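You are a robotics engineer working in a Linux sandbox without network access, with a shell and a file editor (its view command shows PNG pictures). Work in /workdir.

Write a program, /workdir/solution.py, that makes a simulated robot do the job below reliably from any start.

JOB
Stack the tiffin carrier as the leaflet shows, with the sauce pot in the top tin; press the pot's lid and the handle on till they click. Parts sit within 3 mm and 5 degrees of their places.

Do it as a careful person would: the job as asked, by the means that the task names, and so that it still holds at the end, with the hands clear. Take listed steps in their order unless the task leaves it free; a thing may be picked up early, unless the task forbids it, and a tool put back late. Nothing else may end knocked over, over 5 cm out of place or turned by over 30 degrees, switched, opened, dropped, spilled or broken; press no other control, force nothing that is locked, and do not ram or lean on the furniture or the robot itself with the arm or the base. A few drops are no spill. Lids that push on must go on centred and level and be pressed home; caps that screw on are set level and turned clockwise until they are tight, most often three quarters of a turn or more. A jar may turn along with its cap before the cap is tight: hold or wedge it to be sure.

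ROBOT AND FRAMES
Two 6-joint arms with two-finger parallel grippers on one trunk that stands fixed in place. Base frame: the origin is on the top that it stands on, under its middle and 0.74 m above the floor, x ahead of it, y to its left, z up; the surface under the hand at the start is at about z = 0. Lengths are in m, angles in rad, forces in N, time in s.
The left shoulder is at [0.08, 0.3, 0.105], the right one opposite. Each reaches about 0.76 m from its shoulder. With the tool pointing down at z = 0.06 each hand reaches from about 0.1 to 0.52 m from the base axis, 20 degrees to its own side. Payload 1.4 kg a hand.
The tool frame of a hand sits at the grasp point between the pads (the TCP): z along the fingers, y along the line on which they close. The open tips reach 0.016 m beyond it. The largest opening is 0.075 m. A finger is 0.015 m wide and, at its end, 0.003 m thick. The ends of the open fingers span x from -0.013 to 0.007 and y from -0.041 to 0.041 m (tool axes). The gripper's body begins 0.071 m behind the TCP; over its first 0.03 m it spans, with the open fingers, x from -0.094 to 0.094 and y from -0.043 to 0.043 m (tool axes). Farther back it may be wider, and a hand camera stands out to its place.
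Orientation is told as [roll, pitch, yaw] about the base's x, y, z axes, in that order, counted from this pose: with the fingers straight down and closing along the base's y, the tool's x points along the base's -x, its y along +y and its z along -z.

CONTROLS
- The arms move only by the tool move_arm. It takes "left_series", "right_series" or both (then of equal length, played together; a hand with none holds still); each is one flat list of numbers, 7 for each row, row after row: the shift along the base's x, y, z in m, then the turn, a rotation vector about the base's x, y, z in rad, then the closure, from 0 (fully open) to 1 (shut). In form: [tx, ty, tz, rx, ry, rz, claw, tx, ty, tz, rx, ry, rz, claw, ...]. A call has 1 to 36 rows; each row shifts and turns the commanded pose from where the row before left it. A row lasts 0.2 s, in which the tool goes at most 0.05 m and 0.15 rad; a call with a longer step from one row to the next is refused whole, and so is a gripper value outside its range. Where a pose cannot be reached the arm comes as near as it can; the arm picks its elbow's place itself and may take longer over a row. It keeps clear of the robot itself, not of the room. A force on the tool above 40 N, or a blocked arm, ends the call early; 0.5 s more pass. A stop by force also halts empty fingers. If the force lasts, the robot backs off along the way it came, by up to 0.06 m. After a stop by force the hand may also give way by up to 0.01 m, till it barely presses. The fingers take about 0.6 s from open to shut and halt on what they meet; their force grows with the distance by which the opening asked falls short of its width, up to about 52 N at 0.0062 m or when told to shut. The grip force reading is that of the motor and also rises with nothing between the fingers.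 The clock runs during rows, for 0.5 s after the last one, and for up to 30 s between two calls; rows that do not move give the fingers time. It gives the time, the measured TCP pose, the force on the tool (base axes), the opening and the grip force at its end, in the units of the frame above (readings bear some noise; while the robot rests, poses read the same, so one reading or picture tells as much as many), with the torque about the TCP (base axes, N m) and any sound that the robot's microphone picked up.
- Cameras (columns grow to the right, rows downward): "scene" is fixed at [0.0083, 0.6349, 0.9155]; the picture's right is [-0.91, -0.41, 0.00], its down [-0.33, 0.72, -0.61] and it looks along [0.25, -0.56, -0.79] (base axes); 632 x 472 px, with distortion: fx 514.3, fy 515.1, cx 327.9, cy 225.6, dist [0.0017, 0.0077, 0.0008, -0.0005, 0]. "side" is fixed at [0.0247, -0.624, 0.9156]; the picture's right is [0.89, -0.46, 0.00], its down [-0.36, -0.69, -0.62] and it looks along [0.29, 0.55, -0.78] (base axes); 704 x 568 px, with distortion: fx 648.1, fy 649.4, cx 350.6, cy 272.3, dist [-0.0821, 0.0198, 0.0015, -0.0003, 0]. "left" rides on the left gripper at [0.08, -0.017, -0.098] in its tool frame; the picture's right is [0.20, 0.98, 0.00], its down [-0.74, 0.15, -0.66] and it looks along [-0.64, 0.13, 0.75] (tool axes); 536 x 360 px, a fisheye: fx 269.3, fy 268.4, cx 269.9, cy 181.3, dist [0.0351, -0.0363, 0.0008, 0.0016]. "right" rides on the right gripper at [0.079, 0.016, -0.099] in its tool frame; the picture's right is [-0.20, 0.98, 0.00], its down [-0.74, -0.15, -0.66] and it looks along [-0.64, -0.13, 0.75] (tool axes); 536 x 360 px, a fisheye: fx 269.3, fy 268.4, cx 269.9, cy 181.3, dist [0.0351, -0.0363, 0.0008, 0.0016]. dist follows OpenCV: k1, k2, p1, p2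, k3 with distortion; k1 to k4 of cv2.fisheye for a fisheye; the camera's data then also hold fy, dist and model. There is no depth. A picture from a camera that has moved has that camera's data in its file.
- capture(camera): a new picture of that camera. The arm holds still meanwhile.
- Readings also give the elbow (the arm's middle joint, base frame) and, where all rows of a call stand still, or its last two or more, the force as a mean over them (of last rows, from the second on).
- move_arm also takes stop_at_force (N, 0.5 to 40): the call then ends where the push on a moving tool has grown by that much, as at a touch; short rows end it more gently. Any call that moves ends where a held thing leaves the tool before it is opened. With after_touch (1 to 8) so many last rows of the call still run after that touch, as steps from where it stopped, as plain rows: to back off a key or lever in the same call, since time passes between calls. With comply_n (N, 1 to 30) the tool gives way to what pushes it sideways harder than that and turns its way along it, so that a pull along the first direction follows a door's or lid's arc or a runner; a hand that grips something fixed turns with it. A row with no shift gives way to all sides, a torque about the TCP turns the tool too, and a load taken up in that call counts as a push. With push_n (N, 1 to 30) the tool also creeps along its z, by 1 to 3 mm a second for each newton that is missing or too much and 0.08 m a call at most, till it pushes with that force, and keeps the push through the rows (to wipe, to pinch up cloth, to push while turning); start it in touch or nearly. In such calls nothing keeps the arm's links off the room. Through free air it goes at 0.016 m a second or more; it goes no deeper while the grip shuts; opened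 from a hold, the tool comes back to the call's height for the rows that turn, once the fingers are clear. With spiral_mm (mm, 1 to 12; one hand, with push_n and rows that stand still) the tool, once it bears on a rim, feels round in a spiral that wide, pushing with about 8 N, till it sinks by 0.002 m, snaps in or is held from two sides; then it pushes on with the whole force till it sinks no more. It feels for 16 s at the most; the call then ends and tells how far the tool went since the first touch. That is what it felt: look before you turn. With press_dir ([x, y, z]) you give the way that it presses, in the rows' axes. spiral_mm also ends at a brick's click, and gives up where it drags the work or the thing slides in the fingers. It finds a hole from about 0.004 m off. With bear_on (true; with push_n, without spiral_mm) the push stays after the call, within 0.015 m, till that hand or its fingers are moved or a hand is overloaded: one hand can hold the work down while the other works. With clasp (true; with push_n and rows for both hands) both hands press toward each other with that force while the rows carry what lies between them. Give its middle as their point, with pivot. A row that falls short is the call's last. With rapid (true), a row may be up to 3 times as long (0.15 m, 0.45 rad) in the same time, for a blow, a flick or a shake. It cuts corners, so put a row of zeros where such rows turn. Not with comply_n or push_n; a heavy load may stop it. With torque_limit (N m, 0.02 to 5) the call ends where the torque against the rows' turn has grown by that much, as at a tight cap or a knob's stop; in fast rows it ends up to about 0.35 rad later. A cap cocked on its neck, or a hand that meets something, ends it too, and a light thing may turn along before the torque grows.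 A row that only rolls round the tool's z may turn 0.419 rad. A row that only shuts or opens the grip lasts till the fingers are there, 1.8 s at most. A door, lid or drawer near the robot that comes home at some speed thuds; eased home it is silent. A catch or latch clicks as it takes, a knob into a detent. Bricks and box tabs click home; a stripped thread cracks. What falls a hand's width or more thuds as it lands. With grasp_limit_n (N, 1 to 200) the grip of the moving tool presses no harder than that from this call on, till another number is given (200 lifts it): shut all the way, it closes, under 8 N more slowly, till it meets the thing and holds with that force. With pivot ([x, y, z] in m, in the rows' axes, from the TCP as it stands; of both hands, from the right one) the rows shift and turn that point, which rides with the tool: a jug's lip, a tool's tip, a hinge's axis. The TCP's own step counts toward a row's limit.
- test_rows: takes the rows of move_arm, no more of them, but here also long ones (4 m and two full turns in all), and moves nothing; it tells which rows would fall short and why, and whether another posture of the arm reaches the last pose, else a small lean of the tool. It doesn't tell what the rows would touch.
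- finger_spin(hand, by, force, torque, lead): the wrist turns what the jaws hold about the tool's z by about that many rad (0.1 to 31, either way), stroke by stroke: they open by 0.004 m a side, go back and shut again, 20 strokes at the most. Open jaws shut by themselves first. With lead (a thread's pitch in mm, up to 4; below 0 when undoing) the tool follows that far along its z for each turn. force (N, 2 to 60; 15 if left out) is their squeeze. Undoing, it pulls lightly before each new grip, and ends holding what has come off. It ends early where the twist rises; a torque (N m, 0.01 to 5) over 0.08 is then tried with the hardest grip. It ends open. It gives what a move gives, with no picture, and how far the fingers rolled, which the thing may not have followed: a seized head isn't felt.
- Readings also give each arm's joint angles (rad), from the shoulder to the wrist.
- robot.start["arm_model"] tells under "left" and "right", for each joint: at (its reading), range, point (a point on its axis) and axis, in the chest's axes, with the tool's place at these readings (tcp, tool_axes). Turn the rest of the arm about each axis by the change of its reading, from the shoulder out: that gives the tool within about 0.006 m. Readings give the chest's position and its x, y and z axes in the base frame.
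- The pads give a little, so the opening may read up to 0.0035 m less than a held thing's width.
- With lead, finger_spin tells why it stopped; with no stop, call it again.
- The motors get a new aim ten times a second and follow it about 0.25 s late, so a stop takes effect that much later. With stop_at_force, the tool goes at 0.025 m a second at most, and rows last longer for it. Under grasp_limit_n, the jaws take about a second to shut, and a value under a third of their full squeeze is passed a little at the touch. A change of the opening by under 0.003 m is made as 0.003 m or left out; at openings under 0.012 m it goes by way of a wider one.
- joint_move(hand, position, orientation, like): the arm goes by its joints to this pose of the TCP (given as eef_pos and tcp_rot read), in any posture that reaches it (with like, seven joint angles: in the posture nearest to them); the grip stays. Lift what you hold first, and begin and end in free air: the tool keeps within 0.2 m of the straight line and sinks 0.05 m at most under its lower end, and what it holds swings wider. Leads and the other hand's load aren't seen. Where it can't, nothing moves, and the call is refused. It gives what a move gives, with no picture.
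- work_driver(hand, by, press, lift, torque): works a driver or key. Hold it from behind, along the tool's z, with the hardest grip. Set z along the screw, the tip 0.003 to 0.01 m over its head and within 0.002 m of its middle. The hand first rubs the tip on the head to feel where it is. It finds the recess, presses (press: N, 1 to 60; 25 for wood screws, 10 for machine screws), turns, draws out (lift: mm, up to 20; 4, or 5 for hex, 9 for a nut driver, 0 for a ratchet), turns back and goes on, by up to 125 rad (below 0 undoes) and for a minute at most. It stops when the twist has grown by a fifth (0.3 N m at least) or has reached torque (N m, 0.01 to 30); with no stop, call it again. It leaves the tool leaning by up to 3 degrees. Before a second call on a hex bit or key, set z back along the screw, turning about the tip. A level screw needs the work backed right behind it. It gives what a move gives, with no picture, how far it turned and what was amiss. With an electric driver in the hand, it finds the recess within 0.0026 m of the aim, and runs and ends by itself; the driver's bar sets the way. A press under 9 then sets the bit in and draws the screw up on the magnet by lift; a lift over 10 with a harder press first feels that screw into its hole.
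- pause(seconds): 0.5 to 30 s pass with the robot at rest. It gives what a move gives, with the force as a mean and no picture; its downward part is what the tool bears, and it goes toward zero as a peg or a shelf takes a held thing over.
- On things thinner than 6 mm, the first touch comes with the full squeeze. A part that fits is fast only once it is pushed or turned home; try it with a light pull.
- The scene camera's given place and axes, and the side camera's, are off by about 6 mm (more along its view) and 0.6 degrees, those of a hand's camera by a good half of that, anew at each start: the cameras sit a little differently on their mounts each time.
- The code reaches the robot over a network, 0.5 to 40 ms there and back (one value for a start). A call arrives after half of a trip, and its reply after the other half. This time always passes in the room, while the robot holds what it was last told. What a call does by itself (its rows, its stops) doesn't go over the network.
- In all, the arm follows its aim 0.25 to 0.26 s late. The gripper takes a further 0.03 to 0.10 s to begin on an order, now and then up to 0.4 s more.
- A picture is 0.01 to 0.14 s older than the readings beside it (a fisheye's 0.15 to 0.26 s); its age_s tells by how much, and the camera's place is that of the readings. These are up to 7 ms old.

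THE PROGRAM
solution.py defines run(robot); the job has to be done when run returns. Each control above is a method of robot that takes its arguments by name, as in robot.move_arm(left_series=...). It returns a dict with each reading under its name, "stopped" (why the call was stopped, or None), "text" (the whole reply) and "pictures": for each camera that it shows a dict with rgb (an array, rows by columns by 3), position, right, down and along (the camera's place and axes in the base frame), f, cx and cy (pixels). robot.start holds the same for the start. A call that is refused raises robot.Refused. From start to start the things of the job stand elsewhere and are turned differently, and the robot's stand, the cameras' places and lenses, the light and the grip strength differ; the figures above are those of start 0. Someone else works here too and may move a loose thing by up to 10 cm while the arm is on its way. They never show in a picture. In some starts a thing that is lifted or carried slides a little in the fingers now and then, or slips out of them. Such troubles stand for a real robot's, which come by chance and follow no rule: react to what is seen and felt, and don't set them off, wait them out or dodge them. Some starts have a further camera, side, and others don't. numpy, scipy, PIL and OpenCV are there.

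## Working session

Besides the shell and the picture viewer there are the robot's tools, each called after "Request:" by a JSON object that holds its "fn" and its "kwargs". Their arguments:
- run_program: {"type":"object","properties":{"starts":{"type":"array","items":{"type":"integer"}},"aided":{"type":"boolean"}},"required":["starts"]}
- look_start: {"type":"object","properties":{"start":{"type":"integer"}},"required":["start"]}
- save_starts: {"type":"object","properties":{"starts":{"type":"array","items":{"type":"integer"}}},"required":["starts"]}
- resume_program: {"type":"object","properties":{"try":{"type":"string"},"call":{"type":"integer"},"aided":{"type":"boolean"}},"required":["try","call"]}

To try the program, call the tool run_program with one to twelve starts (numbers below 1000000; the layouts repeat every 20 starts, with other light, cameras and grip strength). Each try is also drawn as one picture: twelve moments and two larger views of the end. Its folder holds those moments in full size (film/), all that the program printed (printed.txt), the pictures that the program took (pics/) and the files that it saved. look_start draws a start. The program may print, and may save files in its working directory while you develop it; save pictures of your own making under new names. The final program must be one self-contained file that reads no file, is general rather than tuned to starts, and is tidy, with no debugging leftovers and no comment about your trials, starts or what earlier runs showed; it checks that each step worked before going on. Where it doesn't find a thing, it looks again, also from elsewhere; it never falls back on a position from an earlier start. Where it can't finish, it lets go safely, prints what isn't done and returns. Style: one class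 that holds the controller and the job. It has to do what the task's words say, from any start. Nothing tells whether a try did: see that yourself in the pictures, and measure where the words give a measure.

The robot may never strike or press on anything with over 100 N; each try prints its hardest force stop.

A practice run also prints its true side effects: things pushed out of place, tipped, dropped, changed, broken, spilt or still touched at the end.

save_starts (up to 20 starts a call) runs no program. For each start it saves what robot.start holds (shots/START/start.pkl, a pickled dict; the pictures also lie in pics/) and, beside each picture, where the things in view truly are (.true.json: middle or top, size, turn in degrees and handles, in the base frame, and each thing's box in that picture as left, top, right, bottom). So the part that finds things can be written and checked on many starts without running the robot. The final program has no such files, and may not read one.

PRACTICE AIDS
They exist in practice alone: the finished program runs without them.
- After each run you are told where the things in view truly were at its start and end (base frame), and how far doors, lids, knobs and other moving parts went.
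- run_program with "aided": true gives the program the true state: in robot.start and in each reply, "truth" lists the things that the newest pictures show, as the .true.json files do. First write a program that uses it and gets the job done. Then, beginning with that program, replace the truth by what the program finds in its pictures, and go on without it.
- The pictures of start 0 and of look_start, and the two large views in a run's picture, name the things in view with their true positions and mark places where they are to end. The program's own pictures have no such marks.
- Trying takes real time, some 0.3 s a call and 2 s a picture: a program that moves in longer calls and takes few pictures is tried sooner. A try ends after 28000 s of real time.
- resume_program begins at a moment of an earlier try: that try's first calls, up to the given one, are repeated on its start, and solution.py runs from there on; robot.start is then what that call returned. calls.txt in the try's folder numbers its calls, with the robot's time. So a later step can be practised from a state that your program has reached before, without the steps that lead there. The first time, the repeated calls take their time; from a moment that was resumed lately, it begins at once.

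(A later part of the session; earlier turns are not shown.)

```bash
    wood = solid([[x, 9 * c, 48 + 9 * s] for x in (-40, 40) for c, s, _ in circle(8)])
    return dict(edges=edges, paint='wood', turn=np.pi,
                solids=[wood, box((-57, 57), (-13, 13), (0, 3))] + [drum(9.5, 0, 16, x) for x in ENDS],
                bulk=[box((-77, 77), (-11, 11), (0, 55))],
                skin=studs(*[(11, z, x) for x in range(-68, 69, 17) for z in (0, 50)]),
                patch=np.array([[x, 0, 48] for x in (-25, -12, 0, 12, 25)]) * MM)


def frame_shape():
    disc = [hoop(56, 3.4)]
    rods = [bar([x, 0, 8], [x, 0, 203], 2.9) for x in ENDS]
    tips = [bar([x, 0, 203], [x, 0, 209], 2.9, 'any', 1.2) for x in ENDS]
    tabs = [bar([58 * s, y, 3.4], [77 * s, y, 3.4], 0) for s in (-1, 1) for y in (-10, 10)]
    return dict(edges=disc + rods + tips + tabs, body=disc, turn=np.pi,
                solids=[drum(3, 0, 209, x) for x in ENDS] + [drum(56, 0, 3)])


def leaflet_shape():
    corners = [[0, -210, 0], [0, 210, 0], [150, 210, 260], [150, -210, 260]]
    edges = [bar(corners[i], corners[i - 1], 0) for i in range(4)]
    return dict(edges=edges, turn=2 * np.pi, solids=[solid(corners + [[193, y, 0] for y in (-210, 210)])])


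def top_patch(radius, z):
    return (circle(6) * radius + [0, 0, z]) * MM


SHAPES = {colour: tin_shape(colour) for colour in TINS}
SHAPES.update(
    handle=handle_shape(), frame=frame_shape(), leaflet=leaflet_shape(),
    pot=dict(edges=[hoop(18, 27), hoop(20.8, 26.7), hoop(22.6, 16.3), hoop(18, 23, 'red'),
                    bar([0, 0, 4], [0, 0, 16], 22.5), hoop(22, 2.5, 'any', 0, 'contour', -1)],
             paint='red', solids=[drum(22.5, 1, 16), drum(20.5, 16, 27)], hollow=(18, 27),
             skin=studs((22, 0, 0), (22, 27, 0)), patch=top_patch(6, 23)),
    lid=dict(edges=can(24.4, 0, 14.2, 'red', crease=None), paint='red', solids=[drum(24.4, 0, 15)],
             skin=studs((24.5, 0, 0), (24.5, 16, 0)), patch=top_patch(17, 15)),
    cover=dict(edges=[hoop(55, 6.6, 'cream', 0, 'contour'), hoop(55, 5, 'cream', 0, 'contour', -1),
                      bar([0, 0, 11], [0, 0, 25], 11.5, 'dark'), hoop(11.5, 26, 'dark', 0, 'contour')],
               paint='cream', solids=[drum(55, 3, 7), drum(11.5, 7, 28)],
               skin=studs((55, 0, 0), (11, 28, 0)), patch=top_patch(36, 7)))
SHAPES['pink']['hollow'] = (51, 44)


def hand_solids(gap):
    """Fingers, rail and motor of a gripper with this opening, in its tool frame."""
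    blade = [(7, 0, 16), (-9, 0, 16), (7, 3, 16), (-9, 3, 16), (12, 0, -68), (12, 32, -68), (12, 32, -54),
             (-55, 0, -45), (-55, 0, -68), (-55, 32, -68)]
    heel = [(-50, 0, -42), (-50, 0, -76), (-50, 32, -76), (-94, 0, -57), (-94, 0, -76), (-94, 32, -76)]
    fingers = [solid([(x, s * (y + gap / MM / 2), z) for x, y, z in piece])
               for s in (-1, 1) for piece in (blade, heel)]
    return fingers + [box((-94, 12), (-49, 49), (-98, -65)), drum(31, -215, -95, -44)]


def hand_balls(hand, gap):
    """Balls (x, y, z, radius) that cover a gripper and its camera, in its tool frame."""
    finger = [(2, 1, 12, 4), (-6, 1, 12, 4), (2, 2, 2, 6), (-9, 2, 2, 6), (3, 3, -10, 7), (-14, 3, -10, 7),
              (3, 6, -24, 9), (-22, 6, -24, 9), (0, 10, -40, 12), (-20, 10, -40, 12), (-40, 8, -40, 11),
              (0, 18, -60, 16), (-28, 18, -60, 16), (-56, 16, -62, 16), (-82, 14, -68, 15)]
    balls = [(x, s * (y + gap / MM / 2), z, r) for s in (-1, 1) for x, y, z, r in finger]
    balls += [(x, y, -82, 20) for x in (-78, -53, -28, -4) for y in (-32, 0, 32)]
    balls += [(-44, 0, z, 33) for z in (-115, -145, -175, -200)] + [(-82, 0, -108, 20)]
    balls += [(x, -0.18 * x * SIDE[hand], -127, 14) for x in (0, 20, 40, 60)]
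    return np.array(balls + [(88, -18 * SIDE[hand], -118, 25)]) * MM


# Balls that cover upper arm, forearm and wrist, each in its link's frame.
LINK_BALLS = [np.array([(0, 0, z, 50) for z in (0, 66, 132, 198, 264)]) * MM,
              np.array([(-45, 0, 30, 48), (-40, 0, 90, 40), (-25, 0, 145, 38), (-12, 0, 200, 38),
                        (0, 0, 252, 45)]) * MM,
              np.array([(-72, 0, 0, 46), (-35, 0, -45, 40)]) * MM]
E
cat > src/b_see.py <<'E'


class TiffinJob:
    """The controller of both arms and the job that it does."""

    def __init__(self, robot):
        self.robot = robot
        self.reading = robot.start
        self.lenses = dict(robot.start['pictures'])
        self.random = np.random.default_rng(0)
        self.aim = {hand: self.read_tool(hand) for hand in SIDE}
        self.mount = {hand: inv(self.aim[hand]) @ camera_pose(self.lenses[hand]) for hand in SIDE}
        self.opening = dict.fromkeys(SIDE, OPEN)
        self.holder = {}
        self.done = []
        self.balance = {}
        self.value, self.index, self.cov = {}, {}, np.zeros((0, 0))
        for camera in self.lenses:
            if camera in SIDE:
                self.believe((camera, 'root'), np.zeros(6), spread(10, 7, 0.8, 0.3))
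                self.believe((camera, 'joints'), np.zeros(6), np.diag(np.square([.7, 1, 1.5, 3, 2, 3])) * DEG ** 2)
                self.believe((camera, 'mount'), np.zeros(6), spread(3.5, 3.5, 0.4, 0.4))
                self.believe((camera, 'play'), np.zeros(6), self.play(camera))
            else:
                self.believe((camera, 'mount'), np.zeros(6), spread(6, 10, 0.7, 0.7))
        for camera, picture in self.lenses.items():
            self.balance[camera] = self.grey_of(picture)

    # ------------------------------------------------------------ what is believed

    def believe(self, key, value, cov):
        """Sets six numbers of the filter afresh: a part's pose, or errors of an arm or camera."""
        if key not in self.index:
            self.index[key] = len(self.cov) + np.arange(6)
            self.cov = np.pad(self.cov, (0, 6))
        at = self.index[key]
        self.value[key] = value
        self.cov[at, :] = self.cov[:, at] = 0
        self.doubt(key, cov)

    def doubt(self, key, cov):
        self.cov[np.ix_(self.index[key], self.index[key])] += cov

    def play(self, hand):
        return spread(1.3, 1.3, 0.4, 0.4) if hand in self.holder.values() else spread(0.6, 0.6, 0.15, 0.15)

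    def age_play(self, hand, travel):
        """The play that was measured in an arm's joints holds only near where it was measured."""
        key, kept = (hand, 'play'), 0.95 * np.exp(-travel / 0.15)
        self.value[key] = self.value[key] * kept
        self.cov[self.index[key], :] *= kept
        self.cov[:, self.index[key]] *= kept
        self.doubt(key, (1 - kept ** 2) * self.play(hand))

    def read_tool(self, hand):
        T = shift(self.reading[hand + '_eef_pos'])
        T[:3, :3] = Rotation.from_euler('xyz', self.reading[hand + '_tcp_rot']).as_matrix()
        return T @ FINGERS_DOWN

    def joints(self, hand):
        return joints_for(hand, self.read_tool(hand))

    def root_error(self, hand):
        return shift(arm_root(hand)) @ pose(self.value[hand, 'root']) @ shift(-arm_root(hand))

    def tool(self, hand, q=None):
        """Where the tool truly is at joint readings q (the present ones if left out)."""
        q = self.joints(hand) if q is None else q
        arm = tool_at(hand, q + self.value[hand, 'joints'])
        return self.root_error(hand) @ arm @ pose(self.value[hand, 'play'])

    def joints_to(self, hand, T):
        """The joint readings at which the tool truly is at T."""
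        arm = inv(self.root_error(hand)) @ T @ inv(pose(self.value[hand, 'play']))
        return joints_for(hand, arm) - self.value[hand, 'joints']

    def camera_on_tool(self, hand):
        return pose(self.value[hand, 'mount']) @ self.mount[hand]

    def camera(self, camera):
        if camera in SIDE:
            return self.tool(camera) @ self.camera_on_tool(camera)
        return camera_pose(self.lenses[camera]) @ pose(self.value[camera, 'mount'])

    def part(self, name):
        if name in self.holder:
            return self.tool(self.holder[name]) @ self.value[name]
        return self.value[name]

    def known(self):
        return [name for name in SHAPES if name in self.value]

    def nudge(self, key, by):
        self.value[key] = self.value[key] @ pose(by) if key in SHAPES else self.value[key] + by

    def linearise(self, camera, name):
        """A part's pose in a camera's axes (the base's for None), and its slope in the filter."""
        def relative():
            return inv(self.camera(camera)) @ self.part(name) if camera else self.part(name)
        T = relative()
        slope = np.zeros((6, len(self.cov)))
        for key in list(self.value):
            if key == name or (key not in SHAPES and key[0] in (camera, self.holder.get(name))):
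                kept = self.value[key]
                for column, by in zip(self.index[key], np.eye(6) * 1e-5):
                    self.nudge(key, by)
                    slope[:, column] = step_of(inv(T) @ relative()) / 1e-5
                    self.value[key] = kept
        return T, slope

    def fuse(self, camera, name, seen, weight, slack=None):
        """Takes in a measured pose with its weight matrix; returns how surprising it was."""
        before, change, surprise = dict(self.value), np.zeros(len(self.cov)), 0.0
        for turn in range(3):
            T, slope = self.linearise(camera, name)
            slope = weight @ slope
            miss = weight @ step_of(inv(T) @ seen) + slope @ change
            scatter = slope @ self.cov @ slope.T + np.eye(len(weight))
            if turn == 0:
                surprise = miss @ np.linalg.solve(scatter, miss)
                if surprise > 30 and slack is not None:
                    self.doubt(name, slack)
                    scatter = slope @ self.cov @ slope.T + np.eye(len(weight))
            gain = np.linalg.solve(scatter, slope @ self.cov).T
            change = gain @ miss
            self.value = dict(before)
            for key in before:
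                self.nudge(key, change[self.index[key]])
        self.cov = self.cov - gain @ scatter @ gain.T
        self.cov = (self.cov + self.cov.T) / 2
        return surprise

    # ------------------------------------------------------------ pictures

    def grey_of(self, picture):
        """The colour of the grey work top in a picture."""
        spots = np.array([[x, y, 0] for x in np.arange(0.15, 0.55, 0.01) for y in np.arange(-0.5, 0.5, 0.01)])
        uv = pixels(picture, placed(inv(camera_pose(picture)), spots))
        uv = uv[in_picture(picture, uv)].astype(int)
        rgb = picture['rgb'][uv[:, 1], uv[:, 0]] + 5.0
        rgb = rgb[rgb.mean(1) > 0.7 * np.median(rgb.mean(1))]
        return np.median(rgb / rgb.mean(1, keepdims=True), 0)

    def prepare(self, camera, picture):
        """Adds brightness and colour channels and their slopes to a picture."""
        rgb = cv2.GaussianBlur((picture['rgb'] / self.balance[camera]).astype(np.float32), (0, 0), 0.6)
        opponent = np.array([[1 / 3, .707, .408], [1 / 3, -.707, .408], [1 / 3, 0, -.816]], np.float32)
        channels = rgb @ opponent
        channels /= max(np.percentile(channels[..., 0], 60), 20)
        smooth = cv2.GaussianBlur(channels, (0, 0), 0.6)
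        return dict(picture, camera=camera, channels=channels, maps={},
                    chroma=cv2.GaussianBlur(np.log(rgb + 10) @ opponent[:, 1:], (0, 0), 1.0),
                    slopes=[cv2.Sobel(smooth, -1, dx, 1 - dx, ksize=1) / 2 for dx in (1, 0)])

    def snap(self, camera):
        self.settle()
        return self.prepare(camera, self.robot.capture(camera=camera)['pictures'][camera])

    @staticmethod
    def response(change, cue):
        """How much a change of the channels, going outward, looks like an edge of this kind."""
        if cue == 'any':
            return np.sqrt(np.square(change).sum(-1))
        if cue == 'dark':
            return change[..., 0]
        hue = PAINTS[cue][0] * DEG
        fading = -change[..., 1] * float(np.cos(hue)) - change[..., 2] * float(np.sin(hue))
        return fading * (2.0 if cue in ('cream', 'pink', 'wood') else 1.3)

    def edge_map(self, view, cue, blur):
        """Edge strength for each of 16 outward directions, blurred by so many pixels."""
        if (cue, blur) not in view['maps']:
            if blur:
                maps = [cv2.GaussianBlur(m, (0, 0), blur) for m in self.edge_map(view, cue, 0)]
            else:
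                dx, dy = view['slopes']
                ways = [self.response(dx * float(c) + dy * float(s), cue) for c, s, _ in circle(16)[:8]]
                ways += [way if cue == 'any' else -way for way in ways]
                maps = [np.maximum(ways[i] - np.abs(ways[i - 4]), 0) for i in range(16)]
                maps = [m / (m + 0.03) for m in maps]
            view['maps'][cue, blur] = np.array(maps)
        return view['maps'][cue, blur]

    @staticmethod
    def painted(view, paint, uv):
        hue, width, least, most = PAINTS[paint]
        inside = in_picture(view, uv, 1)
        u, v = np.moveaxis(np.where(inside[..., None], uv + 0.5, 0).astype(int), -1, 0)
        a, b = np.moveaxis(view['chroma'][v, u], -1, 0)
        off = (np.arctan2(b, a) / DEG - hue + 180) % 360 - 180
        return inside & (np.abs(off) < width) & (np.hypot(a, b) > least) & (np.hypot(a, b) < most)

    def hidden_by(self, name, T, eye, points, grow):
        eye, points = placed(inv(T), eye[None])[0], placed(inv(T), points)
        hidden = np.any([hides(planes, eye, points, grow) for planes in SHAPES[name]['solids']], 0)
        if 'hollow' in SHAPES[name] and eye[2] > SHAPES[name]['hollow'][1] * MM:
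            radius, top = np.array(SHAPES[name]['hollow']) * MM
            through = eye + (points - eye) * ((top - eye[2]) / (points[:, 2] - eye[2] - 1e-9))[:, None]
            hidden &= np.maximum(np.hypot(*through.T[:2]), np.hypot(*points.T[:2]) - 0.5 * MM) > radius
        return hidden

    def hidden_by_arm(self, hand, q, eye, points, own):
        back = inv(self.tool(hand, q))
        near, far = placed(back, eye[None])[0], placed(back, points)
        gap = self.reading[hand + '_finger_gap']
        hidden = np.any([hides(planes, near, far, 1.5 * MM) for planes in hand_solids(gap)], 0)
        balls = self.arm_balls(hand, q)
        balls = balls[-sum(map(len, LINK_BALLS)) - (0 if own else 5):]
        ray = points - eye
        t = ((balls[:, :3] - eye) @ ray.T / np.square(ray).sum(1)).clip(0, 1)
        miss = np.linalg.norm(eye + t[..., None] * ray - balls[:, None, :3], axis=2)
        return hidden | (miss < 0.85 * balls[:, 3:]).any(0)

    def visible(self, view, name, T, points):
        """Which points of a part, at pose T in the camera's axes, nothing known stands before."""
        camera = self.camera(view['camera'])
        eye, spots = camera[:3, 3], placed(camera @ T, points)
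        hidden = ~in_picture(view, pixels(view, placed(T, points)))
        hidden |= self.hidden_by(name, camera @ T, eye, spots, -0.8 * MM)
        for other in self.known():
            if other != name:
                hidden |= self.hidden_by(other, self.part(other), eye, spots, 0.7 * MM)
        for hand in SIDE:
            hidden |= self.hidden_by_arm(hand, self.joints(hand), eye, spots, hand == view['camera'])
        return ~hidden

    def samples(self, view, name, T, which='edges'):
        """The visible edge samples of a part, with their outward normals in the picture."""
        points, tangents, outward, cues, pitch = outline(SHAPES[name][which], inv(T)[:3, 3])
        uv = pixels(view, placed(T, points))
        along, out = [(pixels(view, placed(T, points + 1e-4 * way)) - uv) / 1e-4 for way in (tangents, outward)]
        normals = unit(along[:, ::-1] * [1, -1])
        normals *= np.where((normals * out).sum(1) < 0, -1, 1)[:, None]
        weights = np.minimum(np.linalg.norm(along, axis=1) * pitch / 3, 1.5)
        keep = self.visible(view, name, T, points)
        return dict(points=points[keep], normals=normals[keep], cues=cues[keep], weights=weights[keep],
                    share=weights[keep].sum() / weights.sum())

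    def edge_score(self, view, seen, poses, blur):
        """The mean edge strength under the samples, for each of many poses of their part."""
        rows, columns = view['rgb'].shape[:2]
        uv = (pixels(view, placed(poses, seen['points']).astype(np.float32)) + 0.5).astype(int)
        u, v = uv[..., 0].clip(0, columns - 1), uv[..., 1].clip(0, rows - 1)
        way = np.round(np.arctan2(*seen['normals'].T[::-1]) * 8 / np.pi).astype(int) % 16
        total = np.zeros(len(poses))
        for cue in set(seen['cues']):
            k = seen['cues'] == cue
            total += self.edge_map(view, cue, blur)[way[k], v[:, k], u[:, k]] @ seen['weights'][k]
        return total / (seen['weights'].sum() + 3)

    def align(self, view, name, T, cov, which):
        """Searches round pose T, as far as cov allows, for the best match of the outline."""
        root, best = np.linalg.cholesky(cov), np.zeros((1, 6))
        seen = self.samples(view, name, T, which)
        if len(seen['points']) < 12:
            return T
        reach = np.abs(pixels(view, placed(T @ pose(root.T), seen['points']))
                       - pixels(view, placed(T, seen['points']))).mean(1).max()
        size = 1.2
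        for turn in range(6):
            draws = self.random.normal(size=(2500 if turn == 0 and reach > 3 else 700, 6)) * size
            draws = np.vstack([best, best[self.random.integers(len(best), size=len(draws))] + draws])
            blur = 4 if reach * size > 8 else 2 if reach * size > 2.5 else 1 if reach * size > 0.8 else 0
            score = self.edge_score(view, seen, T @ pose(draws @ root.T), blur)
            best = draws[np.argsort(0.002 * np.square(draws).sum(1) / (1 + blur) - score)[:24]]
            size *= 0.5
            if reach * size < 0.25:
                break
            if reach > 6 and turn == 2:
                again = self.samples(view, name, T @ pose(root @ best[0]), which)
                seen = again if len(again['points']) >= 12 else seen
        return T @ pose(root @ best[0])

    def match(self, view, seen, T, reach):
        """For each sample, the offset of the strongest edge along its normal, and its strength."""
        uv, normals = pixels(view, placed(T, seen['points'])), seen['normals']
        offsets = np.arange(-reach - 1, reach + 1.01, 0.25)
        line = uv[:, None] + normals[:, None] * offsets[:, None]
        profile = sum(cv2.remap(view['channels'], (line + k * normals[:, None, ::-1] * [1, -1]).astype(np.float32),
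                                None, cv2.INTER_LINEAR, borderMode=cv2.BORDER_REPLICATE) for k in (-1, 0, 1)) / 3
        change, offsets = (profile[:, 6:] - profile[:, :-6]) / 1.5, offsets[3:-3]
        strength = np.zeros(change.shape[:2])
        for cue in set(seen['cues']):
            strength[seen['cues'] == cue] = self.response(change[seen['cues'] == cue], cue)
        left, middle, right = strength[:, :-2], strength[:, 1:-1], strength[:, 2:]
        peaks = np.where((middle >= left) & (middle > right), middle, 0).clip(0)
        at = np.arange(len(uv)), (np.sqrt(peaks) * np.exp(-0.5 * (offsets[1:-1] / reach) ** 2)).argmax(1)
        bend = np.minimum(left[at] - 2 * middle[at] + right[at], -1e-6)
        return offsets[1:-1][at[1]] + (0.125 * (left[at] - right[at]) / bend).clip(-0.2, 0.2), peaks[at]

    def refine(self, view, name, T, cov, which='edges'):
        """Fits the outline to a fraction of a pixel. Gives the pose, its weight matrix, the share
        of the visible outline that lies on an edge and the share that is visible."""
        start, prior = T, inv(cov)
        for reach in (2.5, 2.0, 1.5):
            seen = self.samples(view, name, T, which)
            if len(seen['points']) < 12:
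                return None
            offset, strength = self.match(view, seen, T, reach)
            uv = pixels(view, placed(T @ pose(np.vstack([np.zeros(6), np.eye(6) * 1e-5])), seen['points']))
            slope = ((uv[1:] - uv[0]) * seen['normals']).sum(2).T / 1e-5
            trust = seen['weights'] * strength ** 2 / (strength ** 2 + 0.03 ** 2) / 0.6 ** 2
            change = np.zeros(6)
            for _ in range(5):
                weights = trust / (1 + np.square((offset - slope @ change) / (0.3 * reach))) ** 2
                information, pull = slope.T @ (slope * weights[:, None]), slope.T @ (weights * offset)
                change = np.linalg.solve(information + prior, pull - prior @ step_of(inv(start) @ T))
            last, T = T, T @ pose(change)
        on_edge = (np.abs(offset - slope @ change) < 0.9) & (strength > 0.018)
        floor = spread(0.2, 0.2, 0.2, 0.2)
        sizes, ways = np.linalg.eigh(np.sqrt(floor) @ information @ np.sqrt(floor))
        sizes, ways = sizes[sizes > 1e-3], ways[:, sizes > 1e-3]
        free = ways @ (ways.T @ np.sqrt(floor) @ (pull - information @ change) / sizes)
        return dict(pose=T, measured=last @ pose(change + np.sqrt(floor) @ free),
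                    weight=np.sqrt(sizes / (1 + sizes))[:, None] * ways.T @ inv(np.sqrt(floor)),
                    support=on_edge @ seen['weights'] / (seen['weights'].sum() + 2), share=seen['share'],
                    length=seen['weights'].sum())

    def paint_share(self, view, name, T):
        """The share of the part's visible colour patch that has its colour."""
        shape = SHAPES[name]
        if 'paint' not in shape:
            return 1.0
        eye = inv(T)[:3, 3]
        patch = shape['patch'] + unit(eye - shape['patch']) * (10 * MM if name == 'handle' else 0)
        if name != 'handle':
            patch = placed(spin('z', np.arctan2(eye[1], eye[0])), patch)
        patch = patch[self.visible(view, name, T, patch)]
        if len(patch) < 2 or (name in TINS and np.hypot(*eye[:2]) < 0.055 + 0.2 * eye[2]):
            return 1.0
        return self.painted(view, shape['paint'], pixels(view, placed(T, patch))).mean()

    def convincing(self, view, name, fit):
        return (fit is not None and fit['length'] > 12 and fit['support'] > 0.6
                and self.paint_share(view, name, fit['pose']) > 0.3)

    def track(self, view, name, slack=None, least=0.25):
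        """Measures a part near where it is believed to be; slack is how far it may have moved."""
        T, slope = self.linearise(view['camera'], name)
        if self.samples(view, name, T)['share'] < least:
            return None
        near = 2 * slope @ self.cov @ slope.T + spread(0.7, 0.7, 0.7, 0.7)
        fits = []
        for cov in [near] + ([] if slack is None else [near + slack]):
            fit = self.refine(view, name, self.align(view, name, T, cov, 'edges'), cov)
            if self.convincing(view, name, fit):
                fits.append(fit)
                if fit['support'] > 0.85 and name not in self.holder:
                    break
        if not fits:
            return False
        fit = fits[-1] if fits[-1]['support'] > fits[0]['support'] + 0.02 else fits[0]
        fit['surprise'] = self.fuse(view['camera'], name, fit['measured'], fit['weight'],
                                    spread(2, 2, 2, 2) if slack is None else slack)
        return fit
E
cat > src/c_find.py <<'E'

    # ------------------------------------------------------------ finding things

    def resting_poses(self, name):
        """The ways a part can lie on the top, about the spot where its colour or disc is."""
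        if name == 'handle':
            lying = shift([0, -48 * MM, 13 * MM]) @ spin('x', -95 * DEG)
            return [(np.eye(4), np.pi), (lying, 2 * np.pi)]
        return [(np.eye(4), SHAPES[name].get('turn', 0))]

    def likely_spots(self, view, name, rest, count):
        """Places on the top where the picture hints at the part, the best first."""
        pitch = 4 * MM
        xs, ys = np.arange(0.08, 0.68, pitch), np.arange(-0.58, 0.66, pitch)
        grid = np.stack(np.meshgrid(xs, ys, [BOARD], indexing='ij'), -1)[:, :, 0]
        camera = self.camera(view['camera'])
        shape = SHAPES[name]
        if name == 'frame':
            score = np.zeros(grid.shape[:2])
            rim = circle(32)
            for out in rim:
                uv, ahead = [pixels(view, placed(inv(camera), grid + 0.056 * out + 3 * MM * UP + way))
                             for way in (0, 1e-4 * np.cross(UP, out))]
                way = np.round(np.arctan2(*np.moveaxis(ahead - uv, -1, 0)[::-1]) * 8 / np.pi).astype(int) + 4
                inside = in_picture(view, uv)
                u, v = np.moveaxis(np.where(inside[..., None], uv + 0.5, 0).astype(int), -1, 0)
                score += inside * self.edge_map(view, 'any', 2)[way % 16, v, u] / len(rim)
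            least = 0.1
        else:
            towards = unit((camera[:3, 3] - grid) * [1, 1, 0])
            middle = placed(rest, shape['patch']).mean(0)
            spots = grid + towards * (middle[0] if name in TINS else 0) + middle[2] * UP
            hits = self.painted(view, shape['paint'], pixels(view, placed(inv(camera), spots)))
            size = {'cover': 22, 'pot': 8}.get(name, 12) * MM
            score, least = cv2.GaussianBlur(hits.astype(np.float32), (0, 0), size / pitch), 0.15
        for other in self.known():
            if other not in (name, 'leaflet') and other not in self.holder and other != 'frame':
                keep_off = 0.05 if other in TINS + ('cover',) else 0.02
                score[np.linalg.norm((grid - self.part(other)[:3, 3])[..., :2], axis=2) < keep_off] = 0
        found = []
        while len(found) < count and score.max() > least:
            found.append(grid[np.unravel_index(score.argmax(), score.shape)])
            score[np.linalg.norm(grid - found[-1], axis=2) < 0.035] = 0
        return found

    def camera_doubt(self, camera, name, T):
        """How unsure the camera's own pose leaves a part that is truly at T."""
        kept = dict(self.value), self.cov.copy(), dict(self.index)
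        self.believe(name, T, np.zeros((6, 6)))
        slope = self.linearise(camera, name)[1]
        cov = slope @ self.cov @ slope.T
        self.value, self.cov, self.index = kept
        return cov

    def best_turn(self, view, name, T, which, span, blur, about=np.eye(4)):
        """Turns a part about the z axis of another frame in it till its edges match best."""
        options = T @ about @ spin('z', np.arange(0, span, 5 * DEG)) @ inv(about)
        scores = []
        for option in options:
            seen = self.samples(view, name, option, which)
            scores.append(self.edge_score(view, seen, option[None], blur)[0] if len(seen['points']) else 0)
        return options[np.argmax(scores)], np.array(scores)

    def fit_at(self, view, name, spot, rest, span):
        """Fits a part that lies near a spot of the top, turned any way."""
        back = inv(self.camera(view['camera']))
        lying = rest[2, 2] < 0.5
        tilt = {'pot': 10, 'lid': 9, 'frame': 0.5}.get(name, 4)
        unsure = self.camera_doubt(view['camera'], name, shift(spot) @ rest)
        T, wide = back @ shift(spot) @ rest, unsure + spread(9, 9 if lying else 2, tilt, 8 if name == 'handle' else 1)
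        near = spread(1.5, 1.5, 2, 4)
        if 'body' in SHAPES[name]:
            T = self.align(view, name, T, wide, 'body')
            fit = self.refine(view, name, T, wide, 'body')
            if fit is None or fit['support'] < 0.5:
                return None
            T = fit['pose']
            if name == 'frame':
                T = back @ shift((inv(back) @ T)[:3, 3])
                T = self.best_turn(view, name, T, 'edges', span, 4)[0]
                near = near + unsure
            else:
                T = self.best_turn(view, name, T, 'marks', span, 1)[0]
            T = self.align(view, name, T, near, 'edges')
        elif name == 'handle':
            T = self.best_turn(view, name, T, 'edges', span, 4, inv(rest))[0]
            T = self.align(view, name, T, wide + spread(0, 0, 3, 0), 'edges')
        else:
            T = self.align(view, name, T, wide, 'edges')
        return self.refine(view, name, T, wide + near)

    def detect(self, view, name, near=None):
        """Looks for a part anywhere in a picture, or within 0.16 m of a point."""
        fits = []
        for rest, span in self.resting_poses(name):
            for spot in self.likely_spots(view, name, rest, 3):
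                if near is None or np.linalg.norm((spot - near)[:2]) < 0.16:
                    fit = self.fit_at(view, name, spot, rest, span)
                    if self.convincing(view, name, fit) and fit['share'] > 0.4 and fit['support'] > 0.68:
                        fits.append(fit)
        if not fits:
            return None
        fit = max(fits, key=lambda f: f['support'] + 0.1 * f['share'])
        self.adopt(view, name, fit)
        return fit

    def adopt(self, view, name, fit):
        """Starts the belief about a part that lies on the top from one fit."""
        T = self.camera(view['camera']) @ fit['pose']
        self.believe(name, T, spread(40, 40, 15, 15))
        if name != 'handle':
            level = shift(T[:3, 3] * [1, 1, 0] + UP * (5 * MM if name == 'leaflet' else BOARD)) @ spin('z', yaw_of(T))
            height, tilt = {'frame': (0.3, 0.1), 'leaflet': (2, 0.5)}.get(name, (4, 10))
            self.fuse(None, name, level, np.diag([0, 0, 1 / (height * MM), 1 / (tilt * DEG), 1 / (tilt * DEG), 0])[2:5])
        self.fuse(view['camera'], name, fit['measured'], fit['weight'])

    def detect_leaflet(self, view):
        """Looks for the leaflet's stand, which the arms have to keep off, behind the frame."""
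        back, frame = inv(self.camera(view['camera'])), self.part('frame')[:3, 3]
        fits = []
        for dx, dy in itertools.product((0.11, 0.16), (-0.08, 0, 0.08)):
            T = shift([frame[0] + dx, frame[1] + dy, 5 * MM])
            wide = self.camera_doubt(view['camera'], 'leaflet', T) + spread(22, 2, 0.5, 4)
            fit = self.refine(view, 'leaflet', self.align(view, 'leaflet', back @ T, wide, 'edges'), wide)
            if self.convincing(view, 'leaflet', fit) and fit['share'] > 0.45 and fit['support'] > 0.75:
                fits.append(fit)
        if fits:
            self.adopt(view, 'leaflet', max(fits, key=lambda f: f['support']))
        return bool(fits)
E
cat > src/d_plan.py <<'E'

    # ------------------------------------------------------------ planning

    def arm_balls(self, hand, q, gap=None):
        """Balls (x, y, z, radius) that cover an arm, the gripper's first."""
        gap = self.opening[hand] if gap is None else gap
        links = self.root_error(hand) @ np.array(arm_links(hand, q + self.value[hand, 'joints']))
        groups = zip(links[[3, 0, 1, 2]], [hand_balls(hand, gap)] + LINK_BALLS)
        return np.concatenate([np.concatenate([placed(T, b[:, :3]), np.broadcast_to(
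            b[:, 3:], T.shape[:-2] + (len(b), 1))], -1) for T, b in groups], -2)

    def settle(self): pass
E
cat > build.sh <<'E'
#!/bin/bash
# build.sh [debug module]: joins the sources
cd /workdir; cat src/[a-z]_*.py > job.py; cat job.py $1 > solution.py
E
chmod +x build.sh; ./build.sh
cat > otest.py <<'E'
import sys,pickle,time,types
from job import *
import job
from PIL import Image
NAMES={'green':'green tiffin tin','yellow':'yellow tiffin tin','blue':'blue tiffin tin','pink':'pink tiffin tin','pot':'white sauce pot','lid':'red pot lid','cover':'cream tiffin cover','handle':'tiffin handle','frame':'tiffin frame','leaflet':'tiffin carrier leaflet'}
MID={'pot':13.5,'lid':8,'cover':14,'handle':28.5,'frame':104.5}
def err(J,n,truth):
    t=[t for t in truth if t['name']==NAMES[n]]
    if not t: return '?'
    t=t[0]; T=J.part(n); c=placed(T,np.array([[96.5,0,128] if n=='leaflet' else [0,0,MID.get(n,22.5)]])*MM)[0]
    e=((c-t['centre'])*1e3).round(1); y=(yaw_of(T)/DEG-t['yaw']+90+(90 if n=='leaflet' else 0))%180-90
    return '%s%s t%.0f/%d'%(e,' y%.1f'%y if 'turn' in SHAPES[n] else '',tilt_of(T)/DEG,t['tilt'])
def overlay(J,view,S=2,names=None):
    im=cv2.resize(view['rgb'],None,fx=S,fy=S,interpolation=cv2.INTER_CUBIC)
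    for n in names or J.known():
        T=inv(J.camera(view['camera']))@J.part(n); s=J.samples(view,n,T)
        for u in pixels(view,placed(T,s['points'])):
            x,y=((u+.5)*S).astype(int); im[max(y-1,0):y+1,max(x-1,0):x+1]=(0,255,0) if n!='green' else (255,0,255)
    return im
def grid(ims,cols,out):
    h=max(i.shape[0] for i in ims); w=max(i.shape[1] for i in ims); rows=(len(ims)+cols-1)//cols
    M=np.zeros((rows*h,cols*w,3),np.uint8)
    for k,i in enumerate(ims): M[k//cols*h:k//cols*h+i.shape[0],k%cols*w:k%cols*w+i.shape[1]]=i
    Image.fromarray(M).save(out)
if __name__=='__main__':
    run=sys.argv[1]; st=pickle.load(open('shots/%s/start.pkl'%run.split('start')[1],'rb')); L=pickle.load(open(run+'/log.pkl','rb'))
    J=TiffinJob(types.SimpleNamespace(start=st)); ims=[]
    for i in eval(sys.argv[2]):
        l=L[i]; t0=time.time(); J.reading=l['r']
        if l['cam'] in SIDE: J.age_play(l['cam'],1)
        v=J.prepare(l['cam'],l['pic']); out=[]
        for n in J.known():
            f=J.track(v,n)
            if f: out.append('%s %.2f/%.0f'%(n[:2],f['support'],f['surprise']))
            elif f is False: out.append(n[:2]+' FAIL')
        for n in SHAPES:
            if n not in J.value and n!='leaflet':
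                f=J.detect(v,n)
                if f: out.append('NEW %s %.2f %s'%(n,f['support'],err(J,n,l['truth'])))
        if 'frame' in J.value and 'leaflet' not in J.value and J.detect_leaflet(v): out.append('NEW leaflet')
        print(i,'%.1fs'%(time.time()-t0),'; '.join(out)); ims.append(overlay(J,v,1))
    for n in J.known(): print(n,err(J,n,l['truth']))
    grid(ims[:9],3,'v/a.png')
E
export OMP_NUM_THREADS=1; python3 otest.py runs/006_start15 "[0,1,2,3,4,26,27,28,29,30,5,6,31,32,52,53]"
```

```text
0 7.0s NEW pink 0.70 [36.7 -6.1 -1.8] y-10.6 t8/0; NEW cover 0.97 [ 9.6 11.6  5.8] t5/0
1 5.8s pi FAIL; co 0.97/7; NEW blue 0.87 [10.8 11.3 -3.4] y0.9 t3/0; NEW pot 0.86 [ -12.7 -697.1   -2.3] t14/0
2 5.9s pi FAIL; co 0.97/10; NEW green 0.70 [ 5.5  8.8 -0.4] y-12.2 t2/0; NEW handle 0.90 [ 1.6 16.4  5. ] y-0.4 t2/0; NEW frame 0.87 [ 7.2  9.2 -0.4] y0.4 t0/0
3 2.8s pi FAIL; ha 0.60/18; fr 0.84/26; co 0.98/7; NEW yellow 0.80 [12.   3.1  4.6] y-0.4 t1/0
4 0.9s ye 0.84/5; pi FAIL; co 0.98/8
26 1.5s gr FAIL; ye 0.88/2; bl 0.81/5; ha 0.79/15; fr 0.89/15; po FAIL; co 0.83/5
27 1.4s bl 0.75/1; pi FAIL; ha 0.81/2; fr 0.88/7; po FAIL; co 0.98/4; NEW leaflet
28 0.8s ye 0.88/3; bl 0.75/7; pi FAIL; fr 0.85/6; le 0.97/0; co 0.94/1
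29 1.0s gr 0.68/7; ye 0.84/4; bl 0.82/12; ha 0.85/14; fr 0.95/4; le 0.96/4; co 0.96/1
30 0.8s ye 0.85/6; bl 0.81/2; pi FAIL; fr 0.92/1; le 0.97/0; co 0.97/1
5 0.8s ye 0.79/5; bl 0.75/6; pi FAIL; fr 0.91/2; le 0.97/1; co 0.97/1
6 0.7s ye 0.82/5; ha 0.86/4; fr 0.79/11; le 0.98/6; co 0.98/3
31 0.7s ye 0.89/4; pi FAIL; fr 0.95/11; le 0.97/2; co 0.95/1
32 1.0s gr 0.84/37; ye 0.95/7; bl 0.85/5; ha 0.69/7; fr 0.85/5; po FAIL; NEW lid 0.93 [-4.6 -2.6 -0.1] t1/0
52 1.4s gr 0.74/6; ye 0.87/2; bl 0.74/1; pi FAIL; ha 0.89/1; fr 0.89/1; le 0.96/2; po FAIL; li FAIL; co 0.81/2
53 1.4s gr 0.72/2; ye 0.74/3; bl 0.68/2; pi FAIL; ha 0.85/5; fr 0.82/2; le 0.97/18; po FAIL; li 0.62/1; co 0.95/4
green [ 2.2 -2.  -1.5] y-1.2 t0/0
yellow [ 4.5 -0.6 -0.4] y-0.7 t0/0
blue [ 3.1 -0.7 -1.3] y-0.3 t0/0
pink [ 30.9   5.6 -31.1] y-11.2 t11/0
handle [ 3.3 -2.1 -1.9] y-0.3 t1/0
frame ?
leaflet ?
pot [ -27.9 -704.2   -2.2] t14/0
lid [ 1.6  0.4 -0.1] t0/0
cover [ 4.2 -1.9 -0.3] t0/0
```

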